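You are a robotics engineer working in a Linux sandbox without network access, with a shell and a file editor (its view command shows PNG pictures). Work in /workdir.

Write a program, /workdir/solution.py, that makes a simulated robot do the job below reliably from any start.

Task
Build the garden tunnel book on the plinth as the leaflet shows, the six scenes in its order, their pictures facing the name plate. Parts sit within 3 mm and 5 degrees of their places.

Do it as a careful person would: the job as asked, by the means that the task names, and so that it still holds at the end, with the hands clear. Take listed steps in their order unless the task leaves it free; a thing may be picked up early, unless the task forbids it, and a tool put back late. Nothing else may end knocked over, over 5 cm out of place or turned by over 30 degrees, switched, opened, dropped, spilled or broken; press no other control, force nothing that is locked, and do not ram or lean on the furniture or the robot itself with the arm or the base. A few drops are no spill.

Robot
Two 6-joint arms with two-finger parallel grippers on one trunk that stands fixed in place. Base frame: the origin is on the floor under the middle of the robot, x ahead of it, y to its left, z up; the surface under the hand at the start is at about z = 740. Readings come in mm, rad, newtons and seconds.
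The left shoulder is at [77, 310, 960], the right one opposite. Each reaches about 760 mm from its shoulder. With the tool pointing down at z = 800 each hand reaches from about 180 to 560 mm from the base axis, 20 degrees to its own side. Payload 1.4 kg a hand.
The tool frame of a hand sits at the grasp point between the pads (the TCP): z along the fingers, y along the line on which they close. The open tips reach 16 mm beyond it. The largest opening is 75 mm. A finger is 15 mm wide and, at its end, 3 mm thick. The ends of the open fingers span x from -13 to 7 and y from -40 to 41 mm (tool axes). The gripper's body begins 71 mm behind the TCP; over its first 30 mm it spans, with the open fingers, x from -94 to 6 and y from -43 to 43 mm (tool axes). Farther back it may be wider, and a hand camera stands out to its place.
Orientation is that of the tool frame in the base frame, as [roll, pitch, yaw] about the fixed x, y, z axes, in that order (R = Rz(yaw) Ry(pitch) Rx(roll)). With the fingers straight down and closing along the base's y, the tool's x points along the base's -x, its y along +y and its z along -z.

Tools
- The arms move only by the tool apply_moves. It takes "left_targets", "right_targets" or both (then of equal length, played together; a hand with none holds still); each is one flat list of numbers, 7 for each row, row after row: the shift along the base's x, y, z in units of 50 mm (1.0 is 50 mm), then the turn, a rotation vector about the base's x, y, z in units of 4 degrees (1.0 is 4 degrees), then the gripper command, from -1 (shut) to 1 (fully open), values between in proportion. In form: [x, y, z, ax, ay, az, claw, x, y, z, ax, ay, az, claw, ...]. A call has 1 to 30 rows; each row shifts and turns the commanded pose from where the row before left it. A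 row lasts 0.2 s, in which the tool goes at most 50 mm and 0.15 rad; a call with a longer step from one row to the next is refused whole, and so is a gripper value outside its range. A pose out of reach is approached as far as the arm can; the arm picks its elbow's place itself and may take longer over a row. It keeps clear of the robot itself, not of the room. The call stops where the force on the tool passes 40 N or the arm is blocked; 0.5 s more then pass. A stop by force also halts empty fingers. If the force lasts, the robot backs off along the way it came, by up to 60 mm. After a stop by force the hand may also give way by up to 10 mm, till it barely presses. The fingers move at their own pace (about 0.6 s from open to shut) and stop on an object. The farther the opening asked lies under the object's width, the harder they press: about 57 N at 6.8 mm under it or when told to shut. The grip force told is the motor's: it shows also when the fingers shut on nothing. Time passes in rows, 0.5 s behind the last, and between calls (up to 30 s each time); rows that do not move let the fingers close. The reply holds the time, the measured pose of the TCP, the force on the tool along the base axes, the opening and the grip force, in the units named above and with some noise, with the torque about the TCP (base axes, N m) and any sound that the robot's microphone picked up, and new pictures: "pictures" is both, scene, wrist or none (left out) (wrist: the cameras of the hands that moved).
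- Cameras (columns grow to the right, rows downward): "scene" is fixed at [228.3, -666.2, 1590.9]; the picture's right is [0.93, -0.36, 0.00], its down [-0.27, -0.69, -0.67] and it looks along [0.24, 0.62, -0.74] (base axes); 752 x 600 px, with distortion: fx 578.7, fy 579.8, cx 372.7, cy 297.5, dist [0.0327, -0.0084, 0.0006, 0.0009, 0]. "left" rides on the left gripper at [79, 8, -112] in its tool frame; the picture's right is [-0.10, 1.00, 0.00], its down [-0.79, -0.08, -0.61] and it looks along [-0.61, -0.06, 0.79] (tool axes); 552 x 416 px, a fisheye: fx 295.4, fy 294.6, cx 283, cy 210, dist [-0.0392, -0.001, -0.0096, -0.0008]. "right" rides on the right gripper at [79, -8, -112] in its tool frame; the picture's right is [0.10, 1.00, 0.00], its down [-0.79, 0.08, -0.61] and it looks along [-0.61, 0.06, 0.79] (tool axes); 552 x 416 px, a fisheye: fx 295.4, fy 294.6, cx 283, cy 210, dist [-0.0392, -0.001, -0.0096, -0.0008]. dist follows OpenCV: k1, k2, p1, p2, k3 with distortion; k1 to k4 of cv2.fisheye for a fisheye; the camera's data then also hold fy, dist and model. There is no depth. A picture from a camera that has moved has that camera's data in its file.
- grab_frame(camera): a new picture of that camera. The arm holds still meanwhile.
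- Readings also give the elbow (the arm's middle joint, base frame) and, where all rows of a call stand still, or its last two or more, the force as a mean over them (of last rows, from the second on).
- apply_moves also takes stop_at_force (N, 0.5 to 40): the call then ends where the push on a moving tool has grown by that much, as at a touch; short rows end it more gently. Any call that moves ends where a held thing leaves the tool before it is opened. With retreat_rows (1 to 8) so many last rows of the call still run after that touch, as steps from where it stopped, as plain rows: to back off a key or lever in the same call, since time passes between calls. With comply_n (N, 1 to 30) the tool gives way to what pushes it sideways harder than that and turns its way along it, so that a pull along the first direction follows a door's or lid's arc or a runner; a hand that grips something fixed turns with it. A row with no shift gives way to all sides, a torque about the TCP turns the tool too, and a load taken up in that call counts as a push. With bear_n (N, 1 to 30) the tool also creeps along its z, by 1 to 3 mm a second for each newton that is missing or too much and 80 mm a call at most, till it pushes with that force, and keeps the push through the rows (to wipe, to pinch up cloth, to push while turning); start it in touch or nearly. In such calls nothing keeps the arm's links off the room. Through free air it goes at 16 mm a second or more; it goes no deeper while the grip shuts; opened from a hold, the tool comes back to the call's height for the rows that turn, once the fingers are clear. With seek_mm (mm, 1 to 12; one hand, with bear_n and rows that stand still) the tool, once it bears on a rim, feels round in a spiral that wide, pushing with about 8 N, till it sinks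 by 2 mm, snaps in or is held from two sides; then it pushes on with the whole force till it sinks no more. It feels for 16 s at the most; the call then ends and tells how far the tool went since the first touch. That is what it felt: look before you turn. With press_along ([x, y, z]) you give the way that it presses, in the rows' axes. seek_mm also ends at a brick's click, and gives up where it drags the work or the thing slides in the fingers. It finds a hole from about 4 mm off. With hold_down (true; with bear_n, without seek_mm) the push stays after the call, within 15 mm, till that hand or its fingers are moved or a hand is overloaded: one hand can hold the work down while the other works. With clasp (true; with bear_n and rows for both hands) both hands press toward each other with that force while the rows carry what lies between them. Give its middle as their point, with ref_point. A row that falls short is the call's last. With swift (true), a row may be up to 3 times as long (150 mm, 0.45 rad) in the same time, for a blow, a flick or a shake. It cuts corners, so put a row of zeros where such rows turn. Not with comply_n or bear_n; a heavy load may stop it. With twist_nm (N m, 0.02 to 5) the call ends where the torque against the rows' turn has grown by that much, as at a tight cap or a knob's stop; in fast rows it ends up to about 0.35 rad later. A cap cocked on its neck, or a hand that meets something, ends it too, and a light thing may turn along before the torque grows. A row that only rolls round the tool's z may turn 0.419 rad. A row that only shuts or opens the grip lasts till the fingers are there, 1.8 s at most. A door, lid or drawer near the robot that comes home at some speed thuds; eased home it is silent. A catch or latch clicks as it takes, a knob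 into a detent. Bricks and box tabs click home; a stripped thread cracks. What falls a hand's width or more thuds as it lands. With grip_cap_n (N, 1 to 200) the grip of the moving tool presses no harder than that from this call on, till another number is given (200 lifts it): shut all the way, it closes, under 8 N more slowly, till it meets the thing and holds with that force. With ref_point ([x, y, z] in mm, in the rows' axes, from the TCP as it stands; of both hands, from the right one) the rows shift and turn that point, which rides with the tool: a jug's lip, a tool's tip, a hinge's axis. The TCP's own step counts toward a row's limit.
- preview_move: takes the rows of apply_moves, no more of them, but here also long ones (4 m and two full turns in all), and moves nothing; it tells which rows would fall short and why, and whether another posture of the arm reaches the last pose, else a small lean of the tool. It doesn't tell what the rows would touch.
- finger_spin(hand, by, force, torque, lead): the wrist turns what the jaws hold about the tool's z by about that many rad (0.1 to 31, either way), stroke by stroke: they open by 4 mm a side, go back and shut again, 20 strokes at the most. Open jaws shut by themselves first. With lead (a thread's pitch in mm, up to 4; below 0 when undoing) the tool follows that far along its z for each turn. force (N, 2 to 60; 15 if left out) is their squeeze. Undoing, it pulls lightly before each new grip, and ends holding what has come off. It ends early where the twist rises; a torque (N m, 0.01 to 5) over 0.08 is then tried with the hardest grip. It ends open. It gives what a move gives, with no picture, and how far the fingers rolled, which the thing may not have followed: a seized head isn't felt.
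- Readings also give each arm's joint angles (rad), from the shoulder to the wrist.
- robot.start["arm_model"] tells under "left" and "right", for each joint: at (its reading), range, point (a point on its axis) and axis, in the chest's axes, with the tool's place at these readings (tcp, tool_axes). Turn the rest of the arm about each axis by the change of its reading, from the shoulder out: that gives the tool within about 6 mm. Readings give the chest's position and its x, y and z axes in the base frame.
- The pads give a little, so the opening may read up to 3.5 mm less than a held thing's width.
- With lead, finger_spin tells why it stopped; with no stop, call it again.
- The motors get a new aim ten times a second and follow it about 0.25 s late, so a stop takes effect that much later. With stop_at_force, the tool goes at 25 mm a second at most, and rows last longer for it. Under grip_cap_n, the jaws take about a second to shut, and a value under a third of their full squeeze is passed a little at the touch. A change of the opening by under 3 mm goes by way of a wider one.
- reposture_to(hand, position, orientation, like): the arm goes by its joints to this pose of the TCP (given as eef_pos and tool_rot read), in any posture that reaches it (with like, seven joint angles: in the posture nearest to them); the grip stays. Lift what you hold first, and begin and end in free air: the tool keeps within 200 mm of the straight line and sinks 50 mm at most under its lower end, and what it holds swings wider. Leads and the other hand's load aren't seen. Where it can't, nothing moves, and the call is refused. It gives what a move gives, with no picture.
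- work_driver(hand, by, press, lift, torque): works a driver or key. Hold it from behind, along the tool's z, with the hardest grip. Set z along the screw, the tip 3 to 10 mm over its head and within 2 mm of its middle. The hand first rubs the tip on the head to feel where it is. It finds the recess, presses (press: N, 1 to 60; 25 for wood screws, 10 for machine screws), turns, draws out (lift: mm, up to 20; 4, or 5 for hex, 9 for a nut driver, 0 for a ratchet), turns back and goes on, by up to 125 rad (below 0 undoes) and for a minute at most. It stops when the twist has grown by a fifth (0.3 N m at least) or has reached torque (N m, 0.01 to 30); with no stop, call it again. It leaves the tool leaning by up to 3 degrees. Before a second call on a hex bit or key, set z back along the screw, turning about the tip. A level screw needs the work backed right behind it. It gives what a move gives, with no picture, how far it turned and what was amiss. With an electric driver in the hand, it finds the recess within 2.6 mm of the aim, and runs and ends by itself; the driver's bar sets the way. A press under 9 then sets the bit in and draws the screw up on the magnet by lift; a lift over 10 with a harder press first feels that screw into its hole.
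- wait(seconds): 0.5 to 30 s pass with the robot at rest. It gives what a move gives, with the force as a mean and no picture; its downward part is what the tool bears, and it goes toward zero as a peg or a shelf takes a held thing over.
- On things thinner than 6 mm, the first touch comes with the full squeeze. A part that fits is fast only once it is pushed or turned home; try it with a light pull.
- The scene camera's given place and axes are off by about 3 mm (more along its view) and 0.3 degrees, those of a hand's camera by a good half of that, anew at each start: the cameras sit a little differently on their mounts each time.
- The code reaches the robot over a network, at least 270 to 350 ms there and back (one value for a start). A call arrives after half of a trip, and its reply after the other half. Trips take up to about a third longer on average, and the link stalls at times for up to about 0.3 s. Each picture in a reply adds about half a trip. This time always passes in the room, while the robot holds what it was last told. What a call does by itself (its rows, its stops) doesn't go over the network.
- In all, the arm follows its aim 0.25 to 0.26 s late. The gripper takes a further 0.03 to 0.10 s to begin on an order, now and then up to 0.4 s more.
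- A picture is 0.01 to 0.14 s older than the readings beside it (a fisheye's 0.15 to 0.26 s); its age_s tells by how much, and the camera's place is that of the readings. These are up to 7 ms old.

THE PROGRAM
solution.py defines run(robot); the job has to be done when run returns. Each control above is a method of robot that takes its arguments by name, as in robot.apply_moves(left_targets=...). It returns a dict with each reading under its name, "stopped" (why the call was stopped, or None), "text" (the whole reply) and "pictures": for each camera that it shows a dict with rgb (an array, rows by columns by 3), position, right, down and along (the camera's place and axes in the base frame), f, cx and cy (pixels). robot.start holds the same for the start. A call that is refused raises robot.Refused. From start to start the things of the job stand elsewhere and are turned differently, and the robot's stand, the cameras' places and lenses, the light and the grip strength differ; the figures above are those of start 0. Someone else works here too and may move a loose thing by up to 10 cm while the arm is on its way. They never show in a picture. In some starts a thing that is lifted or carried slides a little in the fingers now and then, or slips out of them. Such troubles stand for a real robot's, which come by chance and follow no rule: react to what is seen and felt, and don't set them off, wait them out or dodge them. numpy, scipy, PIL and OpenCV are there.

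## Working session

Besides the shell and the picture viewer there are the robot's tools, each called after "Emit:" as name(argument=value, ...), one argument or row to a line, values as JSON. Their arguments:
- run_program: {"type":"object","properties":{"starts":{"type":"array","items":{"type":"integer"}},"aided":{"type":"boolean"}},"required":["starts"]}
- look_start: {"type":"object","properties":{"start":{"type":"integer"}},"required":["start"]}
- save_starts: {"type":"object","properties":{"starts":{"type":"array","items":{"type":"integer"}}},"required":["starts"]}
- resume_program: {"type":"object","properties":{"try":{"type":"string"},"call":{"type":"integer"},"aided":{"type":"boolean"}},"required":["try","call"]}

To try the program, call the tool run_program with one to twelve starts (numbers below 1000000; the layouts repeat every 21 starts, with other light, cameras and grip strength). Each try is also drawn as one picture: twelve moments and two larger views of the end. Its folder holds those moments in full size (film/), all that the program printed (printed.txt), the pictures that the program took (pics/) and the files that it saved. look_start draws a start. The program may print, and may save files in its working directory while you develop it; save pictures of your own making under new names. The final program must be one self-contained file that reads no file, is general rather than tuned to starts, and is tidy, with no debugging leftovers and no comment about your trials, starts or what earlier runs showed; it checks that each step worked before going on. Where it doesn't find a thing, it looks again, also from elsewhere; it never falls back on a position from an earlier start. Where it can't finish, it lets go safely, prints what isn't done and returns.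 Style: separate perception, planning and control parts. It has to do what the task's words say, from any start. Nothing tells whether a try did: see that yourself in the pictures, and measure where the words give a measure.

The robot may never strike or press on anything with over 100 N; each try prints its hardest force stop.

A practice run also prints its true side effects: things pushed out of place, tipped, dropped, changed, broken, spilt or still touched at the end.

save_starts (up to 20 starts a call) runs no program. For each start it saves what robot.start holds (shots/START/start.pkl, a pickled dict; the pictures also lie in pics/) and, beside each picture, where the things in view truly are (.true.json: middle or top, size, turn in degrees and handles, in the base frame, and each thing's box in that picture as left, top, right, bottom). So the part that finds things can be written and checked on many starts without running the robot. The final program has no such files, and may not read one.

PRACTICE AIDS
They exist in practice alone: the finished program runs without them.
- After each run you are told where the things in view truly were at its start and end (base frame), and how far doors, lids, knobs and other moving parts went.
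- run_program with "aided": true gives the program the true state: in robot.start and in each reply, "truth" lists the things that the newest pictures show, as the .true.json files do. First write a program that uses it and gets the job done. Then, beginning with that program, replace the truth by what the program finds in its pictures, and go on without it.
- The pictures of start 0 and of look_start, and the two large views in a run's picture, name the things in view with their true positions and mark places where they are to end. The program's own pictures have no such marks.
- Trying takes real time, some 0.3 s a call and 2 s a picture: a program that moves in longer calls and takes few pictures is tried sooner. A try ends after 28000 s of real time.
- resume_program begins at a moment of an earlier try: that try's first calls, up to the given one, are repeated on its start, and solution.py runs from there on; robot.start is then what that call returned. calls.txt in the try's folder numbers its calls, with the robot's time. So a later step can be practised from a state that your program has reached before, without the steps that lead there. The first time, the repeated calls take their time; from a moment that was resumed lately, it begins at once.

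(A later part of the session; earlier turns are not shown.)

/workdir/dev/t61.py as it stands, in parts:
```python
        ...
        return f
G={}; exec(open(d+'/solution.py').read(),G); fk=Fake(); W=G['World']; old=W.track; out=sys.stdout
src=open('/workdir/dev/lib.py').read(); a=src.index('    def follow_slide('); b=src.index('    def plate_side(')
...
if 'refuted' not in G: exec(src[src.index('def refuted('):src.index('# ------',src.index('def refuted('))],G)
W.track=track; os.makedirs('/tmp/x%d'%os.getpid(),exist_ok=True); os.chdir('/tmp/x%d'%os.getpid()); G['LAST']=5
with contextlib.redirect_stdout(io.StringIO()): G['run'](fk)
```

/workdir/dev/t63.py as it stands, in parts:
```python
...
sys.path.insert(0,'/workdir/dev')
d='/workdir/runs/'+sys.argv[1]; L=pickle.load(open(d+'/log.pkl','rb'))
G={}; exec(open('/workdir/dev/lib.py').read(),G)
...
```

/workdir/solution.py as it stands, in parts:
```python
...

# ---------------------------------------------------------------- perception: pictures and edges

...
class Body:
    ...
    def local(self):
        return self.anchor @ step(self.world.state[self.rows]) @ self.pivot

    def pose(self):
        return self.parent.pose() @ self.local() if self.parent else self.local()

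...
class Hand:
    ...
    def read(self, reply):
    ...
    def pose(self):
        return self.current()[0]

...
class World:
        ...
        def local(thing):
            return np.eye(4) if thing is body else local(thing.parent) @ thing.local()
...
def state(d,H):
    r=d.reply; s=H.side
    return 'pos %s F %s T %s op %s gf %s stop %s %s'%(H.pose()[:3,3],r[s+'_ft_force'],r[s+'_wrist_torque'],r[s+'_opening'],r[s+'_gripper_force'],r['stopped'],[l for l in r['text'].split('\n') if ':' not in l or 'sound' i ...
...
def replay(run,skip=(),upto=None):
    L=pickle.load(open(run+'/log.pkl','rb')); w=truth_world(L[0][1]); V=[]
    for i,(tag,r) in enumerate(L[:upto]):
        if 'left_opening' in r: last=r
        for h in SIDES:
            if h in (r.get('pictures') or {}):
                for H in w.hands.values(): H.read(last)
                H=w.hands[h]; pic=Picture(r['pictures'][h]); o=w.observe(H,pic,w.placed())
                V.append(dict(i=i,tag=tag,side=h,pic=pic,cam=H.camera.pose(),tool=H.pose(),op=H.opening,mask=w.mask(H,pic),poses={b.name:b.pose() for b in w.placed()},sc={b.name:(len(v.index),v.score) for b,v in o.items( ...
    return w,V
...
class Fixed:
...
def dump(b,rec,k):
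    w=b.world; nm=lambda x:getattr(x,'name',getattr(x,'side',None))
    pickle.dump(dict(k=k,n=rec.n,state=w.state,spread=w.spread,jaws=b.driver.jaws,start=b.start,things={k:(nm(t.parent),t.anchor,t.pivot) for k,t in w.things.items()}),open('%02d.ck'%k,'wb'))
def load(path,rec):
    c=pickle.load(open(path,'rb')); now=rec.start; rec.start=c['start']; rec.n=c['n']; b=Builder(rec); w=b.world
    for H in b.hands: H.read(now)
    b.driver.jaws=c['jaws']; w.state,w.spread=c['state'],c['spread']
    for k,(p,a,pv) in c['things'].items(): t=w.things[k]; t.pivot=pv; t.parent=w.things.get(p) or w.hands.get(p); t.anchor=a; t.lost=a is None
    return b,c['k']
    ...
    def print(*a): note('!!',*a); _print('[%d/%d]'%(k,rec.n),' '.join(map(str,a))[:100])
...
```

```bash
cd /workdir; awk '/== step 10/,/== step 11/' runs/037_start154/notes.txt | sed 's/plin.*crea/ ... crea/' | cut -c1-170 | head -40; cat > dev/t64.py <<'EOF'
# replays runs; pickles the world before each watcher look at a held part (with the following own look)
import sys,pickle,os,io,contextlib,numpy as np
for run in sys.argv[1:]:
    d='/workdir/runs/'+run; L=pickle.load(open(d+'/log.pkl','rb'))
    class Fake:
        Refused=Exception; start=L[0][1]; i=0
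        def __getattr__(s,k):
            def f(**kw):
                s.i+=1; assert L[s.i][1]['call']==k; return L[s.i][1]
            return f
    G={}; exec(open(d+'/solution.py').read(),G); fk=Fake(); W=G['World']; old=W.track; R=[]
    nm=lambda x:getattr(x,'name',getattr(x,'side',None))
    def track(w,H,pic,*things):
        r=L[fk.i][1]; p=things[0]
        rec=dict(run=run,i=fk.i,tag=L[fk.i][0],side=H.side,things=[t.name for t in things],parent=nm(p.parent),reply={k:v for k,v in r.items() if k.startswith(('left_','right_'))},
            data=r['pictures'][H.side],state=w.state.copy(),spread=w.spread.astype(np.float64),places={k:(nm(t.parent),t.anchor,t.pivot,t.lost) for k,t in w.things.items()})
        o=old(w,H,pic,*things); rec['after']=p.local(); rec['pose']=p.pose(); R.append(rec); return o
    W.track=track; os.makedirs('/tmp/x%d'%os.getpid(),exist_ok=True); os.chdir('/tmp/x%d'%os.getpid())
    try:
        with contextlib.redirect_stdout(io.StringIO()): G['run'](fk)
    except Exception as e: print(run,repr(e))
    pickle.dump((L[0][1],R),open(d+'/looks.pkl','wb')); print(run,len(R),flush=True)
EOF
export OMP_NUM_THREADS=1 OPENBLAS_NUM_THREADS=1; df -h /workdir | tail -1; (python dev/t64.py 037_start154 034_start91 034_start141 034_start136 034_start64 > /tmp/a.txt 2>&1) & (python dev/t64.py 034_start140 034_start84 034_start88 034_start114 034_start123 > /tmp/b.txt 2>&1); wait; cat /tmp/a.txt /tmp/b.txt
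```

```text
== step 10 call 256 t 444.90 real 793 cpu 88
take cream right flip 0 tilt 10
   look r cream roof 310/93 BR 837/53 crea 138/61 f 60/75 f 57/65
   aim [-4.46  1.04 37.84] lean 3.29 joints [0.34 1.04 0.75 1.35 1.78 1.67]
   second guess roof board 952.54 0.49 949.42 0.81
   second guess cream 171.89 0.44 164.66 0.47
   second guess cream 171.89 0.44 191.57 0.03
   look r cream roof 229/96 BR 777/89 crea 171/44 f 60/80 f 57/70
   aim [-5.06 -0.22  0.86] lean 3.33 joints [0.34 1.04 0.88 1.21 1.78 1.67]
   closing lean 0 abs 3.33
   shut 1.20 [-1.14  1.62  0.62 -0.1  -0.12  0.41]
   look r cream roof 367/95 BR 823/85 crea 112/98
   second guess cream 123.08 0.33 116.41 0.51
   look l cream  ... crea 123/33 f 89/37 f 91/57
   second guess plinth 1282.41 0.47 1362.36 0.75
   look r cream  ... crea 91/98
  offset 3.41 13.81 [-3.39  1.49 13.81 -0.29 -0.97 -0.33] in hand [ 0.33 -0.57 -1.15 -0.26 -0.77  0.25]
   second guess cream 96.30 0.28 97.10 0.52
   look l cream  ... crea 97/52 f 89/38 f 89/56
   look r cream  ... crea 81/96
  offset 2.94 6.10 [-2.94 -0.23  6.1  -0.01  0.87  0.04] in hand [-1.53 -0.71  0.07 -0.31  0.3   0.3 ]
   look l cream  ... crea 96/53 f 89/38 f 89/56
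   look r cream  ... crea 93/95
  offset 1.16 4.64 [-1.16  0.21  4.64  0.1   0.49 -0.08] in hand [-1.23 -0.73  0.29 -0.3   0.32  0.26]
   second guess cream 57.06 0.42 57.89 0.43
   look l cream  ... crea 57/41 f 89/38 f 85/54
   look r cream  ... crea 78/98
  offset 0.24 -12.06 [  0.11   0.11 -12.06   0.36   0.49  -0.16] in hand [-1.08 -0.74  0.34 -0.29  0.53  0.25]
   look l cream plin 201/75 roof 197/90 cres 28/86 BR 323/94 W1 188/90 W2 153/70 blue 43/90 yell 22/66 gree 20/78 f 89/31 f 75/41
   look r cream  ... crea 47/100
  offset 0.45 -75.47 [  0.44  -0.01 -75.47  -0.16   0.07   0.09] in hand [-1.05 -0.73  0.32 -0.3   0.54  0.25]
   look l cream plin 200/80 roof 197/90 cres 28/84 BR 323/96 W1 188/90 W2 158/90 blue 43/88 yell 22/66 gree 20/73 f 89/37 f 83/50
  seated 1 0.29 0.00 [0. 0. 0. 0. 0. 0.]
== step 11 call 288 t 509.70 real 903 cpu 104
/dev/vda        252G   21G   61G  26% /
Still running in the background as job /tmp/bash_jobs.1000/12ebdc5b65ac (pid 12317).
```

```bash
cd /workdir; ls; ls dev | head -150; wc -l src/*.py dev/final_b.py solution.py; cat /tmp/a.txt /tmp/b.txt | tail -30; ls runs/*/looks.pkl; ps aux | grep t64 | head
```

```text
dev
pics
runs
shots
solution.py
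src
start0
D.py
R.py
__pycache__
base.py
build.py
cal10.pkl
cal7.pkl
cfg.py
cfg_drop.py
cfg_roof.py
crop.py
ctl.py
devtools.py
dims.py
e1.py
e2.py
e3.py
e4.py
e5.py
ed1.py
ed2.py
ed3.py
ed4.py
ed5.py
ed6.py
err14.pkl
fallen.pkl
final_a.py
final_b.py
geo.py
kin.py
lag.pkl
lib.py
lv.pkl
m1.py
m2.py
m3.py
m4.py
m5.py
m6.py
mont.py
p1.py
p2.py
src_v1
src_v2
src_v3
src_v4
src_v5
src_v6
src_v7
sub.py
t1.py
t10.py
t11.py
t12.py
t13.py
t14.py
t15.py
t16.py
t17.py
t18.py
t19.py
t2.py
t20.py
t21.py
t22.py
t23.py
t24.py
t25.py
t3.py
t30.py
t31.py
t32.py
t33.py
t4.py
t40.py
t41.py
t42.py
t43.py
t44.py
t45.py
t46.py
t47.py
t48.py
t49.py
t5.py
t50.py
t51.py
t52.py
t53.py
t54.py
t55.py
t56.py
t57.py
t58.py
t59.py
t6.py
t60.py
t61.py
t62.py
t63.py
t64.py
t7.py
t8.py
t9.py
tab.py
unused.py
v
views10.pkl
zoom.py
   141 src/a_geometry.py
   124 src/b_models.py
   307 src/c_perception.py
   424 src/d_world.py
   369 src/f_planning.py
   119 src/g_control.py
   385 src/h_job.py
  1842 dev/final_b.py
  2046 solution.py
  5757 total
037_start154 153
034_start91 151
034_start141 161
034_start136 160
034_start140 163
034_start84 153
034_start88 151
034_start114 157
runs/034_start114/looks.pkl
runs/034_start136/looks.pkl
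runs/034_start140/looks.pkl
runs/034_start141/looks.pkl
runs/034_start84/looks.pkl
runs/034_start88/looks.pkl
runs/034_start91/looks.pkl
runs/037_start154/looks.pkl
agent    12490  0.0  0.0   4320  2644 ?        S    07:06   0:00 grep t64
```

```bash
cd /workdir; cat src/c_perception.py
```

```text
# ---------------------------------------------------------------- perception: pictures and edges

def tone(rgb):
    """Brightness and two hues as logarithms: their steps do not depend on the light."""
    log = np.log(np.asarray(rgb, np.float32) + 12)
    red, green, blue = log[..., 0], log[..., 1], log[..., 2]
    return np.stack([(red + green + blue) / 3, 2 * (red - green), 1.5 * ((red + green) / 2 - blue)], -1)


class Picture:
    """A picture of a hand's fisheye camera."""
    RADIUS = 283

    def __init__(self, data):
        self.rgb = data["rgb"].astype(np.float32)
        self.focal = np.array([data["f"], data["fy"]])
        self.centre = np.array([data["cx"], data["cy"]])
        self.dist = np.array(data["dist"], float)
        axes = np.transpose([data["right"], data["down"], data["along"]])
        self.pose = frame(Rotation.from_matrix(axes).as_matrix(), data["position"])

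    def stretch(self, angle):
        square, k = np.minimum(angle, 1.3) ** 2, self.dist
        return 1 + square * (k[0] + square * (k[1] + square * (k[2] + square * k[3])))

    def project(self, points):
        off = np.hypot(points[..., 0], points[..., 1]) + 1e-9
        angle = np.arctan2(off, points[..., 2])
        return points[..., :2] * (angle * self.stretch(angle) / off)[..., None] * self.focal + self.centre

    def rays(self, pixels):
        flat = (pixels - self.centre) / self.focal
        off = angle = np.linalg.norm(flat, axis=-1, keepdims=True) + 1e-9
        for _ in range(6):
            angle = off / self.stretch(angle)
        return np.concatenate([flat * np.sin(angle) / off, np.cos(angle)], -1)

    def shows(self, pixels):
        size = self.rgb.shape[1::-1]
        inside = ((pixels > 3) & (pixels < np.subtract(size, 4))).all(-1)
        return inside & (np.linalg.norm(pixels - self.centre, axis=-1) < self.RADIUS)

    def sample(self, pixels):
        pixels = pixels.astype(np.float32)
        return cv2.remap(self.rgb, pixels[..., 0], pixels[..., 1], cv2.INTER_LINEAR,
                         borderMode=cv2.BORDER_REPLICATE)

    def edges(self, pixels, normals, steps, reach):
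        """Along each normal: where edges lie, and how well each matches the expected step of tone."""
        offsets = np.arange(-reach - 2, reach + 2.01, 0.5)
        lines = pixels[:, None] + offsets[:, None] * normals[:, None]
        aside = (normals[:, ::-1] * (1, -1))[:, None]
        profile = sum(self.sample(lines + k * aside) for k in (-1, 0, 1)) / 3
        tones = tone(profile)
        change = tones[:, 4:] - tones[:, :-4]
        size = np.linalg.norm(steps, axis=1, keepdims=True)
        match = np.einsum("nsc,nc->ns", change, steps / size)
        likeness = match / (np.linalg.norm(change, axis=2) + 0.02)
        slope = np.linalg.norm(profile[:, 4:] - profile[:, :-4], axis=2) * (match > 0)
        before, here, after = slope[:, :-2], slope[:, 1:-1], slope[:, 2:]
        fine = np.clip(0.25 * (after - before) / np.maximum(2 * here - after - before, 1e-6), -0.5, 0.5)
        quality = np.clip((match - 0.04) / (0.35 * size), 0, 1) * np.clip((likeness - 0.3) / 0.4, 0, 1)
        return offsets[3:-3] + fine, quality[:, 1:-1] * ((here > before) & (here >= after))


class Shape:
    """A solid made of convex pieces, with points along its edges."""
    SPACING = 2.5

    def __init__(self, pieces, back=None):
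        self.hulls = [np.array(vertices, float) for _, vertices in pieces]
        every = np.concatenate(self.hulls)
        self.low, self.high = every.min(0) - 0.1, every.max(0) + 0.1
        self.middle = (self.low + self.high) / 2
        planes, points, tangents = [], [], []
        self.tags = []  # DEV
        for vertices in self.hulls:
            hull = ConvexHull(vertices)
            planes.append(np.unique(hull.equations.round(6) + 0.0, axis=0))
            for (face, corner), other in np.ndenumerate(hull.neighbors):
                if other > face and hull.equations[face, :3] @ hull.equations[other, :3] < 0.9999:
                    a, b = vertices[np.delete(hull.simplices[face], corner)]
                    length = np.linalg.norm(b - a)
                    count = round(length / self.SPACING)
                    points += [a + (b - a) * (k + 0.5) / count for k in range(count)]
                    tangents += [(b - a) / length] * count
                    self.tags += [(len(planes) - 1, *np.delete(hull.simplices[face], corner), (k + .5) / count) for k in range(count)]  # DEV
        most = max(map(len, planes))
        self.planes = np.array([np.resize(p, (most, 4)) for p in planes], np.float32)
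        self.points, self.tangents = np.array(points), np.array(tangents)
        self.vertices = every[ConvexHull(every).vertices]
        self.colours = np.array([[COLOURS[colour]] * most for colour, _ in pieces], np.float32)
        if back:
            self.colours[self.planes[..., 1] > 0.9] = COLOURS[back]

    def cast(self, origin, rays):
        """The rays that hit, with depth, colour and normal of each hit."""
        with np.errstate(divide="ignore", invalid="ignore"):
            a, b = (self.low - origin) / rays, (self.high - origin) / rays
            near = np.flatnonzero(np.maximum(np.minimum(a, b).max(1), 0) < np.maximum(a, b).min(1))
            normals = self.planes[..., :3]
            slope = normals.transpose(1, 0, 2) @ rays[near].T.astype(np.float32)
            depth = -(normals @ origin.astype(np.float32) + self.planes[..., 3]).T[..., None] / slope
        entries = np.where(slope < 0, depth, -np.inf)
        entry, leave = entries.max(0), np.where(slope >= 0, depth, np.inf).min(0)
        entry = np.where((entry < leave) & (entry > 0), entry, np.inf)
        hit = np.flatnonzero(np.isfinite(entry.min(0)))
        piece = entry[:, hit].argmin(0)
        face = entries[:, piece, hit].argmax(0)
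        return near[hit], entry[piece, hit], self.colours[piece, face], normals[piece, face]

    def clearance(self, points):
        """About how far each point lies outside the solid."""
        return (self.planes[..., :3] @ points.T + self.planes[..., 3:]).max(1).min(0)


def cast(solids, camera, rays):
    """Depth and expected colour along a camera's rays; solids are pairs of shape and pose."""
    depth = (TABLE - 5 - camera[2, 3]) / np.minimum(rays @ camera[2, :3], -1e-6)
    colour = np.tile(np.float32(COLOURS["table"]), (len(rays), 1))
    for shape, pose in solids:
        local = inv(pose) @ camera
        index, far, paint, normal = shape.cast(local[:3, 3], rays @ local[:3, :3].T)
        front = far < depth[index]
        shade = 0.5 + 0.5 * np.clip(normal[front] @ pose[2, :3], -0.3, 1)
        depth[index[front]], colour[index[front]] = far[front], paint[front] * shade[:, None]
    return depth, colour


def visible_edges(picture, camera, solids, shape, pose):
    """Indices of a shape's edge points that should show, and the step of tone across each."""
    local = inv(camera) @ pose
    points = apply(local, shape.points)
    pixels = picture.project(points)
    index = np.flatnonzero(picture.shows(pixels))
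    far = np.linalg.norm(points[index], axis=1)
    index = index[cast(solids, camera, points[index] / far[:, None])[0] > far - 0.4]
    along = picture.project(points[index] + shape.tangents[index] @ local[:3, :3].T) - pixels[index]
    normals = along[:, ::-1] * (-1, 1) / (np.linalg.norm(along, axis=1, keepdims=True) + 1e-9)
    beside = np.concatenate([pixels[index] + k * normals for k in (-1.6, -0.4, 0.4, 1.6)])
    tones = tone(cast(solids, camera, picture.rays(beside))[1]).reshape(4, -1, 3)
    steps = tones[2] - tones[1]
    size = np.linalg.norm(steps, axis=1)
    clean = (size > 0.2) & (np.linalg.norm(tones[3] - tones[0] - steps, axis=1) < 0.5 * size)
    return index[clean], steps[clean]


class Outline:
    """One body's visible edge points in one picture, and the edges found near them."""

    def __init__(self, body, picture, camera, solids, mask):
        self.body, self.picture = body, picture
        pose = body.pose()
        index, steps = visible_edges(picture, camera, solids, body.shape, pose)
        pixels = picture.project(apply(inv(camera) @ pose, body.shape.points[index]))
        free = ~mask[pixels[:, 1].astype(int), pixels[:, 0].astype(int)] | isinstance(body, Finger)
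        self.index, self.steps = index[free], steps[free]

    def search(self, camera, spread, limit):
        """Looks for edges as far as the uncertainty of the body's pose, or the limit in pixels, allows."""
        shape, picture = self.body.shape, self.picture
        local = inv(camera) @ self.body.pose()
        own = shape.points[self.index]
        points = apply(local, own)
        self.pixels = picture.project(points)
        moves = np.stack([picture.project(points + 0.01 * axis) - self.pixels for axis in local[:3, :3].T], 1) / 0.01
        along = np.einsum("nc,ncp->np", shape.tangents[self.index], moves)
        length = np.linalg.norm(along, axis=1) + 1e-9
        self.normals = along[:, ::-1] * (-1, 1) / length[:, None]
        across = np.einsum("ncp,np->nc", moves, self.normals)
        self.slopes = np.c_[across, np.radians(np.cross(own - shape.middle, across))]
        self.share = np.minimum(length, 1)
        self.width = np.clip(np.sqrt(((self.slopes @ spread) * self.slopes).sum(1)), 0.6, limit)
        self.places, self.quality = picture.edges(self.pixels, self.normals, self.steps,
                                                  int(2.5 * self.width.max() + 2))

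    def match(self, motion):
        """Information on the body's pose from the edges nearest to where a small motion puts it."""
        expected = self.slopes @ motion
        nearness = np.exp(-0.5 * ((self.places - expected[:, None]) / (1.5 * self.width[:, None])) ** 2)
        best = np.arange(len(expected)), (self.quality * nearness).argmax(1)
        found, quality = self.places[best], self.quality[best]
        miss = found - expected
        self.hits = (np.abs(miss) < 1) & (quality > 0.3)
        self.score = self.share @ self.hits / self.share.sum()
        self.found, self.expected, self.good = found, expected, quality  # DEV
        weight = quality * self.share / (1 + (miss / self.width) ** 2) ** 2 / (2 * self.width) ** 2
        return (self.slopes.T * weight) @ self.slopes, (self.slopes.T * weight) @ found


class Scan:
    """A picture laid flat on a floor. Slides a thing's expected colours over it to find the thing."""
    CELL = 4.0
    LEAFLET = 715   # beyond this x stands the leaflet, as pale as a wall
    LOW, HIGH = np.array([130, -680]), np.array([780, 680])

    def __init__(self, picture, camera, solids, mask, floor):
        self.camera, self.level = camera, floor + 12
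        self.cells, rays = self.grid(self.LOW, self.HIGH)
        pixels = picture.project(rays)
        self.valid = picture.shows(pixels) & (rays @ camera[2, :3] < -0.35)
        columns, rows = pixels[self.valid].astype(int).T
        depth, colours = cast(solids, camera, rays[self.valid])
        known = np.zeros_like(self.cells)
        known[self.valid] = colours
        self.valid[self.valid] = ~mask[rows, columns] & (
            camera[2, 3] + depth * (rays[self.valid] @ camera[2, :3]) < floor + 35)
        seen = cv2.blur(picture.sample(pixels), (2, 2)) / 2 + picture.sample(pixels) / 2
        bare = self.valid & (known == COLOURS["table"]).all(-1) & (np.abs(self.cells[..., 0] - 430) < 230)
        self.tones = tone(seen * COLOURS["table"] / (np.median(seen[bare], axis=0) if bare.any() else 128))
        self.explained = self.likeness(known)
        self.gains = {}

    def grid(self, low, high):
        xs, ys = (np.arange(a, b + 0.1, self.CELL) for a, b in zip(low, high))
        cells = np.stack(np.broadcast_arrays(xs[:, None], ys, self.level), -1)
        rays = apply(inv(self.camera), cells)
        return cells, rays / np.linalg.norm(rays, axis=-1, keepdims=True)

    def likeness(self, colour):
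        expected = tone(colour)
        spread = np.float32([0.45, 0.11, 0.13]) + 0.2 * np.abs(expected - tone(COLOURS["table"]))
        return np.exp(-0.5 * (((self.tones - expected) / spread) ** 2).sum(-1)) * self.valid

    def gain(self, colour):
        """For each cell: how much better a colour explains it than the known things do."""
        if colour not in self.gains:
            self.gains[colour] = self.likeness(colour) - self.explained
        return self.gains[colour]

    def cover(self, colour, points, normals):
        """How much a plate explains in each of its poses, given its points and its normal in each."""
        gain = np.max([self.gain(tuple(shade * np.array(colour))) for shade in (0.65, 1)], axis=0)
        gain = np.pad((gain - 0.25 * self.valid) * (self.cells[..., 0] < self.LEAFLET), 1)
        rays = points - self.camera[:3, 3]
        flat = self.camera[:2, 3] + rays[..., :2] * (self.level - self.camera[2, 3]) / np.minimum(rays[..., 2:], -1)
        cells = np.clip((flat - self.LOW) / self.CELL + 1.5, 0, np.subtract(gain.shape, 1)).astype(int)
        far = np.linalg.norm(rays, axis=-1)
        facing = np.abs(np.einsum("npc,nc->np", rays, normals)) / far
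        return (gain[cells[..., 0], cells[..., 1]] * (facing + 0.12) * (300 / far) ** 2).mean(1)

    def merits(self, group, pose):
        """For the group moved to each cell: the share of its area that explains the picture better."""
        points = np.concatenate([apply(pose @ local, shape.vertices) for shape, local in group])
        eye = self.camera[:3, 3]
        flat = eye + (points - eye) * (eye[2] - self.level) / np.maximum(eye[2] - points[:, 2:], 60)
        half = (np.abs(flat - pose[:3, 3]).max(0)[:2] // self.CELL + 4) * self.CELL
        cells, rays = self.grid(pose[:2, 3] - half, pose[:2, 3] + half)
        colours = cast([(shape, pose @ local) for shape, local in group], self.camera, rays.reshape(-1, 3))[1]
        hit = (colours != COLOURS["table"]).any(1).reshape(cells.shape[:2])
        ring = cv2.dilate(hit.astype(np.uint8), np.ones((5, 5), np.uint8)) > hit
        layers = [(self.explained - 0.7 * self.valid, ring)]
        palette, index = np.unique((colours // 12 + 0.5) * 12, axis=0, return_inverse=True)
        for k, colour in enumerate(map(tuple, palette)):
            area = hit & (index.reshape(hit.shape) == k)
            if area.sum() > 0.015 * hit.sum():
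                layers.append((self.gain(colour), area))
        return sum(cv2.filter2D(gain.astype(np.float32), -1, area.astype(np.float32), borderType=cv2.BORDER_CONSTANT)
                   for gain, area in layers) / max(hit.sum(), 1)

    def best(self, group, pose, yaws, radius):
        """Merit and pose of the best match, with the pose turned by each yaw and shifted by up to a radius."""
        near = np.linalg.norm(self.cells[..., :2] - pose[:2, 3], axis=-1) < radius
        found = []
        for yaw in yaws:
            turned = frame(turn(z=yaw)[:3, :3] @ pose[:3, :3], pose[:3, 3])
            merits = np.where(near, self.merits(group, turned), -1)
            cell = np.unravel_index(merits.argmax(), merits.shape)
            found.append((merits[cell], shift(*self.cells[cell][:2] - pose[:2, 3]) @ turned))
        return max(found, key=lambda match: match[0])

    def nearby(self, group, pose):
        """Merit and pose of a group that may have been pushed away from a pose."""
        _, pose = self.best(group, pose, range(-90, 90, 10), 140)
        return self.best(group, pose, range(-9, 10, 3), 50)

    def anywhere(self, group):
        """Merit and pose of a group, whose first shape is about alike when turned round, anywhere in view."""
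        spots = self.cells[self.valid][:, :2]
        middle = np.average(spots, 0, np.linalg.norm(spots - self.camera[:2, 3], axis=1) ** -2)
        _, pose = self.best(group[:1], shift(*middle, TABLE), range(0, 180, 9), np.inf)
        _, pose = self.best(group, pose, range(0, 360, 90), 100)
        return self.best(group, pose, range(-12, 13, 3), 50)


def tumbled(scans, wall, spot):
    """Merit and rough pose of a wall that has fallen near a spot: random poses are bred to fit all scans."""
    grid = np.array(corners((0,), range(-49, 50, 7), range(1, 100, 7)))
    plate = grid[wall.clearance(grid) < 0] * (0, 1, 1) - wall.middle * (0, 1, 1)
    dice = np.random.default_rng(len(scans))
    places = dice.normal((*spot, TABLE + 30), (70, 70, 15), (12000, 3))
    turns = Rotation.from_quat(dice.normal(size=(len(places), 4)))
    for spread, kept in zip(np.geomspace(14, 1, 16), np.geomspace(300, 20, 16).astype(int)):
        rots = turns.as_matrix()
        points = places[:, None] + plate @ rots.transpose(0, 2, 1)
        merits = np.mean([scan.cover(COLOURS["wall"], points, rots[..., 0]) for scan in scans], axis=0)
        lowest = points[..., 2].min(1) - TABLE
        merits -= 0.01 * np.abs(lowest - np.clip(lowest, 3, 35))
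        best = np.argsort(-merits)[:kept]
        found = merits[best[0]], frame(rots[best[0]], places[best[0]]) @ shift(*-wall.middle)
        parents = np.repeat(best, 2000 // kept)
        moves = dice.normal(0, spread, (len(parents), 6)) * dice.uniform(0, 1, (len(parents), 1))
        places = places[parents] + moves[:, :3]
        turns = Rotation.from_rotvec(1.5 * moves[:, 3:], degrees=True) * turns[parents]
    return found
```

```bash
cd /workdir; cat src/d_world.py
```

```text
# ---------------------------------------------------------------- perception: the estimate

class Body:
    """A rigid thing whose pose is estimated relative to what carries it."""

    def __init__(self, world, name, shape=None):
        self.world, self.name, self.shape = world, name, shape
        self.rows = world.add_rows(np.zeros(6))
        self.parent = self.anchor = self.pivot = None
        self.lost = True

    def put(self, parent, local, doubt, pivot=np.eye(4)):
        """Starts the body's estimate anew; the doubt is about the axes of its pivot."""
        self.parent, self.anchor, self.pivot, self.lost = parent, local @ pivot, inv(pivot), False
        self.world.reset(self.rows, doubt)

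    def forget(self):
        """Marks the body as missing; its pose stays the one that it had last."""
        self.put(None, self.pose(), np.zeros(6))
        self.lost = True

    def local(self):
        return self.anchor @ step(self.world.state[self.rows]) @ self.pivot

    def pose(self):
        return self.parent.pose() @ self.local() if self.parent else self.local()

    def root(self):
        """The thing that carries this one and stands on the table or is held."""
        return self.parent.root() if isinstance(self.parent, Body) else self

    def found(self):
        return not self.root().lost

    def outer(self):
        return apply(self.pose(), self.shape.vertices)

    def motions(self):
        """How each number of the estimate moves the body."""
        if not self.parent:
            motions, carrier = np.zeros((6, len(self.world.state))), np.eye(4)
        else:
            motions, carrier = self.parent.motions(), self.parent.pose()
        motions[:, self.rows] += adjoint(carrier @ self.anchor @ shift(*self.world.state[self.rows][:3]))
        return motions


class Finger(Body):
    """The only kind of body whose edges count where the gripper covers the picture."""


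class Hand:
    """A tool's true pose: its reading, corrected for the errors of the arm's foot, joints and links.
    The joints' errors turn the tool everywhere, but hardly shift it in the middle of its work."""
    OFFSET, SAG, STRETCH = [1, 1, 1.3, 3, 2.5, 2.5], [0.7] * 3, [1.0] * 3
    PLAY = np.array([0.08, 0.08, 0.08, 0.12, 0.12, 0.15])

    def __init__(self, world, side, start):
        self.world, self.side = world, side
        self.arm = Arm(start["arm_model"][side], np.array(start["chest position"]))
        middle = shift(500, 0.75 * self.arm.base[1], 800)
        joints = self.arm.solve(middle @ DOWN)[0]
        _, points, axes = self.arm.chain(joints)
        self.usual_loads = self.arm.loads(joints)
        self.usual_shifts = np.radians(np.cross(axes, middle[:3, 3] - points)).T
        self.foot = Body(world, side + " foot")
        self.foot.put(None, middle, (3, 3, 3, 0.6, 0.6, 0.6))
        self.rows = world.add_rows(np.r_[self.OFFSET, self.PLAY, self.SAG, self.STRETCH])
        self.shape = Shape(palm_pieces())
        self.fingers = [Finger(world, side + " finger", Shape(finger_pieces(sign))) for sign in (-1, 1)]
        self.reading = self.joints = self.opening = self.known = None
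        self.read(start)
        self.camera = Body(world, side + " camera")
        mount = inv(self.reading) @ Picture(start["pictures"][side]).pose
        self.camera.put(self, mount, (1.5, 1.5, 1.5, 0.2, 0.2, 0.2))

    def read(self, reply):
        joints = np.array(reply[self.side + "_joint angles"])[Arm.MOVING]
        if self.joints is not None:
            self.world.fade(self.rows[6:12], np.exp(-np.sqrt(np.abs(joints - self.joints).max() / 0.5)), self.PLAY)
        rot = Rotation.from_euler("xyz", reply[self.side + "_tool_rot"]).as_matrix()
        self.joints, self.reading, self.known = joints, frame(rot, reply[self.side + "_eef_pos"]), None
        self.opening = reply[self.side + "_opening"]
        for finger, sign in zip(self.fingers, (-1, 1)):
            finger.put(self, shift(y=sign * self.opening / 2), (0.2, 0.4, 0.2, 0.1, 0.1, 0.1))

    def correct(self, reading, joints):
        """The true pose for a reading, and how the arm's errors move it."""
        errors = self.world.state[self.rows]
        loads = self.arm.loads(joints) - self.usual_loads
        angles = errors[:6] + errors[6:12] + np.r_[0, loads * errors[12:15], 0, 0]
        bent, points, axes = self.arm.chain(joints + np.radians(angles))
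        links = np.diff(points[1:5], axis=0)
        links /= np.linalg.norm(links, axis=1, keepdims=True)
        moved = errors[15:] @ links - self.usual_shifts @ errors[:6]
        turns = np.r_[np.radians(np.cross(points + moved, axes)).T, axes.T]
        motions = np.c_[turns, turns, turns[:, 1:4] * loads, np.r_[links.T, np.zeros((3, 3))]]
        motions[:3, :6] -= self.usual_shifts
        foot = self.foot.pose() @ inv(self.foot.anchor)
        return foot @ shift(*moved) @ bent @ inv(self.arm.chain(joints)[0]) @ reading, adjoint(foot) @ motions

    def current(self):
        if self.known is None or self.known[0] is not self.world.state:
            self.known = self.world.state, self.correct(self.reading, self.joints)
        return self.known[1]

    def pose(self):
        return self.current()[0]

    def motions(self):
        motions = self.foot.motions()
        motions[:, self.rows] = self.current()[1]
        return motions

    def reading_for(self, pose):
        """The reading at which the tool truly has this pose."""
        reading = pose
        for _ in range(3):
            reading = reading @ inv(self.correct(reading, self.arm.solve(reading)[0])[0]) @ pose
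        return reading


class World:
    """A Kalman filter over the arms' errors and all things' poses."""
    MISFIT = np.array([0.15, 0.15, 0.15, 0.15, 0.15, 0.15])
    LIMITS = (14, 10, 7, 5, 3.3, 2.2, 1.4, 0.9, 0.6)

    def __init__(self, start):
        self.state, self.spread = np.zeros(0), np.zeros((0, 0))
        self.hands = {side: Hand(self, side, start) for side in SIDES}
        self.things = {name: Body(self, name, shape) for name, shape in kit().items()}
        for holders in BOARDS.values():
            for name in holders:
                self.stand(self.things[name])

    def stand(self, part, lean=0):
        """Starts anew on a part that stands in its holder, where a thin one can lean either way."""
        board, holder = self.holder(part)
        doubt = (1.5, 1, 0.4, 0.3, 1, 0.5) if part.name in WALLS else (1, 0.5, 0.4, 1 if lean else 3.5, 0.3, 0.6)
        part.put(board, holder @ turn(x=lean), doubt)

    def holder(self, part):
        """The board that a part comes on and its place there; none for a thing that comes on the table."""
        return next(((self.things[board], shift(*holders[part.name], HOLDER_FLOOR))
                     for board, holders in BOARDS.items() if part.name in holders), None)

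    def jostle(self, body):
        """Allows for what a touch may have done to a thing on the table and to the parts in its holders."""
        if not body.parent:
            self.loosen(body, (2.5, 2.5, 0, 0, 0, 0.8))
        if body.name in BOARDS:
            for part in self.riders(body):
                self.stand(part)

    def other(self, hand):
        return self.hands[SIDES[hand.side == "left"]]

    def add_rows(self, doubt):
        rows = len(self.state) + np.arange(len(doubt))
        self.state, self.spread = np.pad(self.state, (0, len(rows))), np.pad(self.spread, (0, len(rows)))
        self.reset(rows, doubt)
        return rows

    def fade(self, rows, kept, doubt):
        """Keeps only a share of what is known about these rows."""
        self.state = self.state.copy()
        self.state[rows] *= kept
        self.spread[rows] *= kept
        self.spread[:, rows] *= kept
        self.spread[rows, rows] += (1 - kept ** 2) * np.square(doubt)

    def reset(self, rows, doubt):
        self.fade(rows, 0, doubt)

    def loosen(self, body, doubt):
        self.spread[body.rows, body.rows] += np.square(doubt)

    def placed(self):
        return [body for body in self.things.values() if body.found()]

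    def missing(self):
        return [body for body in self.things.values() if body.lost]

    def held(self, hand):
        return next((body for body in self.things.values() if body.parent is hand), None)

    def riders(self, body):
        return [rider for thing in self.things.values() if thing.parent is body
                for rider in [thing] + self.riders(thing)]

    def solids(self, spared=()):
        hands = list(self.hands.values())
        bodies = self.placed() + hands + hands[0].fingers + hands[1].fingers
        return [(body.shape, body.pose()) for body in bodies if body not in spared]

    def save(self):
        places = {body: (body.parent, body.anchor, body.pivot, body.lost) for body in self.things.values()}
        return self.state.copy(), self.spread.copy(), places

    def restore(self, saved):
        self.state, self.spread = saved[0].copy(), saved[1].copy()
        for body, place in saved[2].items():
            body.parent, body.anchor, body.pivot, body.lost = place

    def mask(self, hand, picture):
        """The pixels that the camera's own gripper may cover."""
        mask = np.zeros(picture.rgb.shape[:2], np.uint8)
        view = inv(hand.camera.pose())
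        for body in hand.fingers + [hand]:
            pixels = picture.project(apply(view @ body.pose(), body.shape.points))
            cv2.fillConvexPoly(mask, cv2.convexHull(pixels.round().astype(np.int32)), 1)
        return cv2.dilate(mask, np.ones((5, 5), np.uint8)) > 0

    def relative(self, bodies, viewer):
        """How the estimate moves each body, about its own middle, relative to the viewer."""
        own = viewer.motions()
        return np.concatenate([adjoint(inv(body.pose() @ shift(*body.shape.middle))) @ (body.motions() - own)
                               for body in bodies])

    def outlines(self, hand, picture, bodies):
        camera, solids, mask = hand.camera.pose(), self.solids(), self.mask(hand, picture)
        found = [Outline(body, picture, camera, solids, mask) for body in bodies]
        return [outline for outline in found if len(outline.index) > 8]

    def observe(self, hand, picture, bodies):
        """Fits the bodies' edges to a picture, coarse to fine. Returns the outline of each body in view."""
        prior, outlines, moved, widest = self.state, [], np.inf, np.inf
        for limit in self.LIMITS:
            if limit > 1.5 * widest:
                continue
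            if moved > 0.7:
                outlines, moved = self.outlines(hand, picture, bodies), 0
            if not outlines:
                self.state = prior
                return {}
            links = self.relative([outline.body for outline in outlines], hand.camera)
            spread = links @ self.spread @ links.T + np.diag(np.tile(self.MISFIT ** 2, len(outlines)))
            blocks = [slice(6 * k, 6 * k + 6) for k in range(len(outlines))]
            for outline, block in zip(outlines, blocks):
                outline.search(hand.camera.pose(), spread[block, block], limit)
            widest = max(outline.width.max() for outline in outlines)
            before, motion = links @ (self.state - prior), np.zeros(len(spread))
            info, pull = np.zeros_like(spread), np.zeros(len(spread))
            for _ in range(5):
                for outline, block in zip(outlines, blocks):
                    info[block, block], pull[block] = outline.match(motion[block])
                    if limit < 1 and outline.score < 0.3:
                        info[block, block], pull[block] = 0, 0
                gain = np.linalg.inv(np.eye(len(spread)) + info @ spread)
                change = gain @ (pull + info @ before)
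                motion = spread @ change - before
            self.state = prior + self.spread @ links.T @ change
            moved += max(np.abs(outline.slopes @ motion[block]).max() for outline, block in zip(outlines, blocks))
        shared = links @ self.spread
        self.spread = self.spread - shared.T @ gain @ info @ shared
        self.spread = (self.spread + self.spread.T) / 2
        return {outline.body: outline for outline in outlines}

    def survey(self, hand, picture):
        """Fits all that should be in view. Returns the outline of each body."""
        return self.observe(hand, picture, self.placed() + ([] if self.held(hand) else hand.fingers))

    def group(self, body):
        """The shapes of a thing and of all that it carries, with their poses relative to it."""
        def local(thing):
            return np.eye(4) if thing is body else local(thing.parent) @ thing.local()
        return [(thing.shape, local(thing)) for thing in [body] + self.riders(body)]

    def scan(self, hand, picture, spared=(), floor=TABLE):
        return Scan(picture, hand.camera.pose(), self.solids(spared), self.mask(hand, picture), floor)

    def set_down(self, body, pose, doubt=100):
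        """Starts anew on a thing that stands on the table. Only the roof can lie askew, on a board's edge."""
        high, askew = (4, 4) if body.name == "roof" else (0.1, 0.05)
        height = BOARD_TOP / 2 if body.name == "roof" else 0
        body.put(None, shift(z=height) @ level(pose), (doubt, doubt, high, askew, askew, min(doubt, 20)))

    def confirm(self, hand, picture, body, guess, least):
        """Keeps a guess at a missing body's place only if enough of its edges show and bear it out."""
        saved = self.save()
        guess()
        outlines = self.observe(hand, picture, [body] + self.riders(body))
        note("  fit", scores(outlines), unstep(body.pose()))  # DEV
        if extent(outlines, [body]) < least or support(outlines, [body]) < 0.55:
            self.restore(saved)

    def discover(self, hand, picture):
        """Searches a picture for the missing things that stand on the table, the clearest first."""
        missing = [body for body in self.missing() if not self.holder(body)]
        while missing:
            scan = self.scan(hand, picture)
            merit, pose, body = max(((*scan.anywhere(self.group(body)), body) for body in missing),
                                    key=lambda match: match[0])
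            note("discover", body.name, merit, unstep(pose))  # DEV
            if merit < 0.2:
                return
            if body.name == "plinth" and body.anchor is not None and gap(pose, body.pose())[1] > 90:
                pose = pose @ turn(z=180)   # from above, its two ends look alike
            missing.remove(body)
            self.confirm(hand, picture, body, functools.partial(self.set_down, body, pose), 150)

    def discover_on_book(self, hand, picture, roof):
        """Searches for a roof that lies askew on the walls."""
        top = self.things["plinth"].pose() @ shift(z=108)
        merit, pose = self.scan(hand, picture, floor=top[2, 3]).nearby(self.group(roof), top)
        note("on book", merit, unstep(pose))  # DEV
        if merit > 0.2:
            self.confirm(hand, picture, roof, functools.partial(roof.put, None, pose, (20, 20, 8, 8, 8, 10)), 150)

    def discover_fallen(self, hand, picture, wall, scans, spot):
        """Searches for a wall that lies or leans anywhere. Its edges tell which way round it is."""
        merit, rough = tumbled(scans, wall.shape, spot)
        note("tumbled", merit, apply(rough, wall.shape.middle), rough[:3, 0])  # DEV
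        if merit < 0.08:
            return
        saved, middle, fits = self.save(), shift(*wall.shape.middle), []
        for flip, roll in itertools.product((0, 180), range(0, 360, 90)):
            wall.put(None, rough @ middle @ turn(z=flip) @ turn(x=roll) @ inv(middle), np.full(6, 8), middle)
            outlines = self.observe(hand, picture, [wall])
            fits.append((extent(outlines, [wall]) * (support(outlines, [wall]) - 0.4), wall.pose()))
            note("   way", flip, roll, scores(outlines))  # DEV
            self.restore(saved)
        _, pose = max(fits, key=lambda fit: fit[0])
        self.confirm(hand, picture, wall, functools.partial(wall.put, None, pose, np.full(6, 4), middle), 100)

    def follow_slide(self, hand, picture, wall):
        """Tries whether a held wall has slid down, which its upright edges do not tell."""
        def slide(far):
            wall.anchor = wall.anchor @ shift(z=-far)
            self.loosen(wall, (3, 0, 3, 0, 5, 0))

        saved, merits = self.save(), {}
        for far in range(0, 36, 7):
            slide(far)
            outlines = self.observe(hand, picture, [wall])
            merits[far] = extent(outlines, [wall]) * (support(outlines, [wall]) - 0.5) + 12 * (far == 0)
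            self.restore(saved)
        far = max(merits, key=merits.get)
        if far:
            note("   slid", far, *merits.values())  # DEV
            slide(far)

    def guesses(self, hand, picture, body):
        """The ways in which a body may have moved unseen, each as a change of the estimate."""
        def pushed():
            scan = self.scan(hand, picture, [body] + self.riders(body))
            self.set_down(body, scan.nearby(self.group(body), body.pose())[1])

        if not body.parent:
            return [lambda: self.loosen(body, np.full(6, 8))] if body.name in WALLS else [pushed]
        if isinstance(body.parent, Hand):
            return [lambda: self.loosen(body, (8, 0.5, 8, 2, 12, 1))]
        if body.parent.name in BOARDS:
            return [lambda: self.stand(body, 4), lambda: self.stand(body, -4)]
        return [lambda: self.loosen(body, (3, 3, 6, 3, 3, 2))]

    def track(self, hand, picture, *things):
        """Fits a picture. Where one of the things or its carrier fits badly, tries whether it has moved.
        Returns the outline of each body in view."""
        if things[0].name in WALLS and things[0].parent is hand:
            self.follow_slide(hand, picture, things[0])
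        prior = self.save()
        outlines = self.survey(hand, picture)
        for thing in dict.fromkeys([thing.root() for thing in things] + list(things)):
            bodies = [thing] + self.riders(thing)
            for guess in self.guesses(hand, picture, thing):
                length, share = extent(outlines, bodies), support(outlines, bodies)
                if length < 30 or share > 0.5:
                    break
                fitted = self.save()
                self.restore(prior)
                guess()
                changed = self.save()
                others = self.survey(hand, picture)
                better = support(others, bodies)
                note("   second guess", thing.name, length, share, extent(others, bodies), better)  # DEV
                if better > 0.5 and better * extent(others, bodies) > 1.3 * share * length + 10:
                    prior, outlines = changed, others
                else:
                    self.restore(fitted)
        note("   look", hand.side[0], things[0].name, scores(outlines))  # DEV
        return outlines

    def plate_side(self, hand, picture):
        """The sign of y at the plinth's end that bears the name plate; 0 if no end is in plain view."""
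        camera, pose = hand.camera.pose(), self.things["plinth"].pose()
        eye = apply(inv(pose), camera[:3, 3])
        side = np.sign(eye[1])
        spots = np.array(corners(range(-66, 67, 4), (side * 60.5,), (18, 21)))
        points = apply(inv(camera) @ pose, spots)
        far, pixels = np.linalg.norm(points, axis=1), picture.project(points)
        slant = (abs(eye[1]) - 60) / far.mean()
        if slant < 0.3 or not picture.shows(pixels).all():
            return 0
        columns, rows = pixels.astype(int).T
        depth, _ = cast(self.solids(), camera, points / far[:, None])
        free = ~self.mask(hand, picture)[rows, columns] & (depth > far - 3)
        if free.mean() < 0.8:
            return 0
        tones, off = tone(picture.sample(pixels[None])[0]), np.abs(spots[:, 0])
        contrast = np.median(tones[free & (off < 27)], 0) - np.median(tones[free & (off > 33)], 0)
        note("plate", side, slant, contrast)  # DEV
        self.contrast = side, slant, contrast  # DEV
        brassy = contrast @ (1, -0.5, 1)
        return side if brassy > 0.45 else -side if brassy < 0.2 else 0


def extent(outlines, bodies):
    """How many points along the bodies' edges a picture should show."""
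    return sum(outlines[body].share.sum() for body in bodies if body in outlines)


def support(outlines, bodies):
    """The share of the bodies' visible edges that a picture bears out."""
    hits = sum(outlines[body].share @ outlines[body].hits for body in bodies if body in outlines)
    return hits / max(extent(outlines, bodies), 1)


def refuted(views, part):
    """Whether pictures bear out far fewer of a part's edges than they should. A scene's edges are often faint."""
    least = 0.2 if part.name in SCENES else 0.45
    return sum(extent(outlines, [part]) * (least - support(outlines, [part])) for outlines in views) > 10
```

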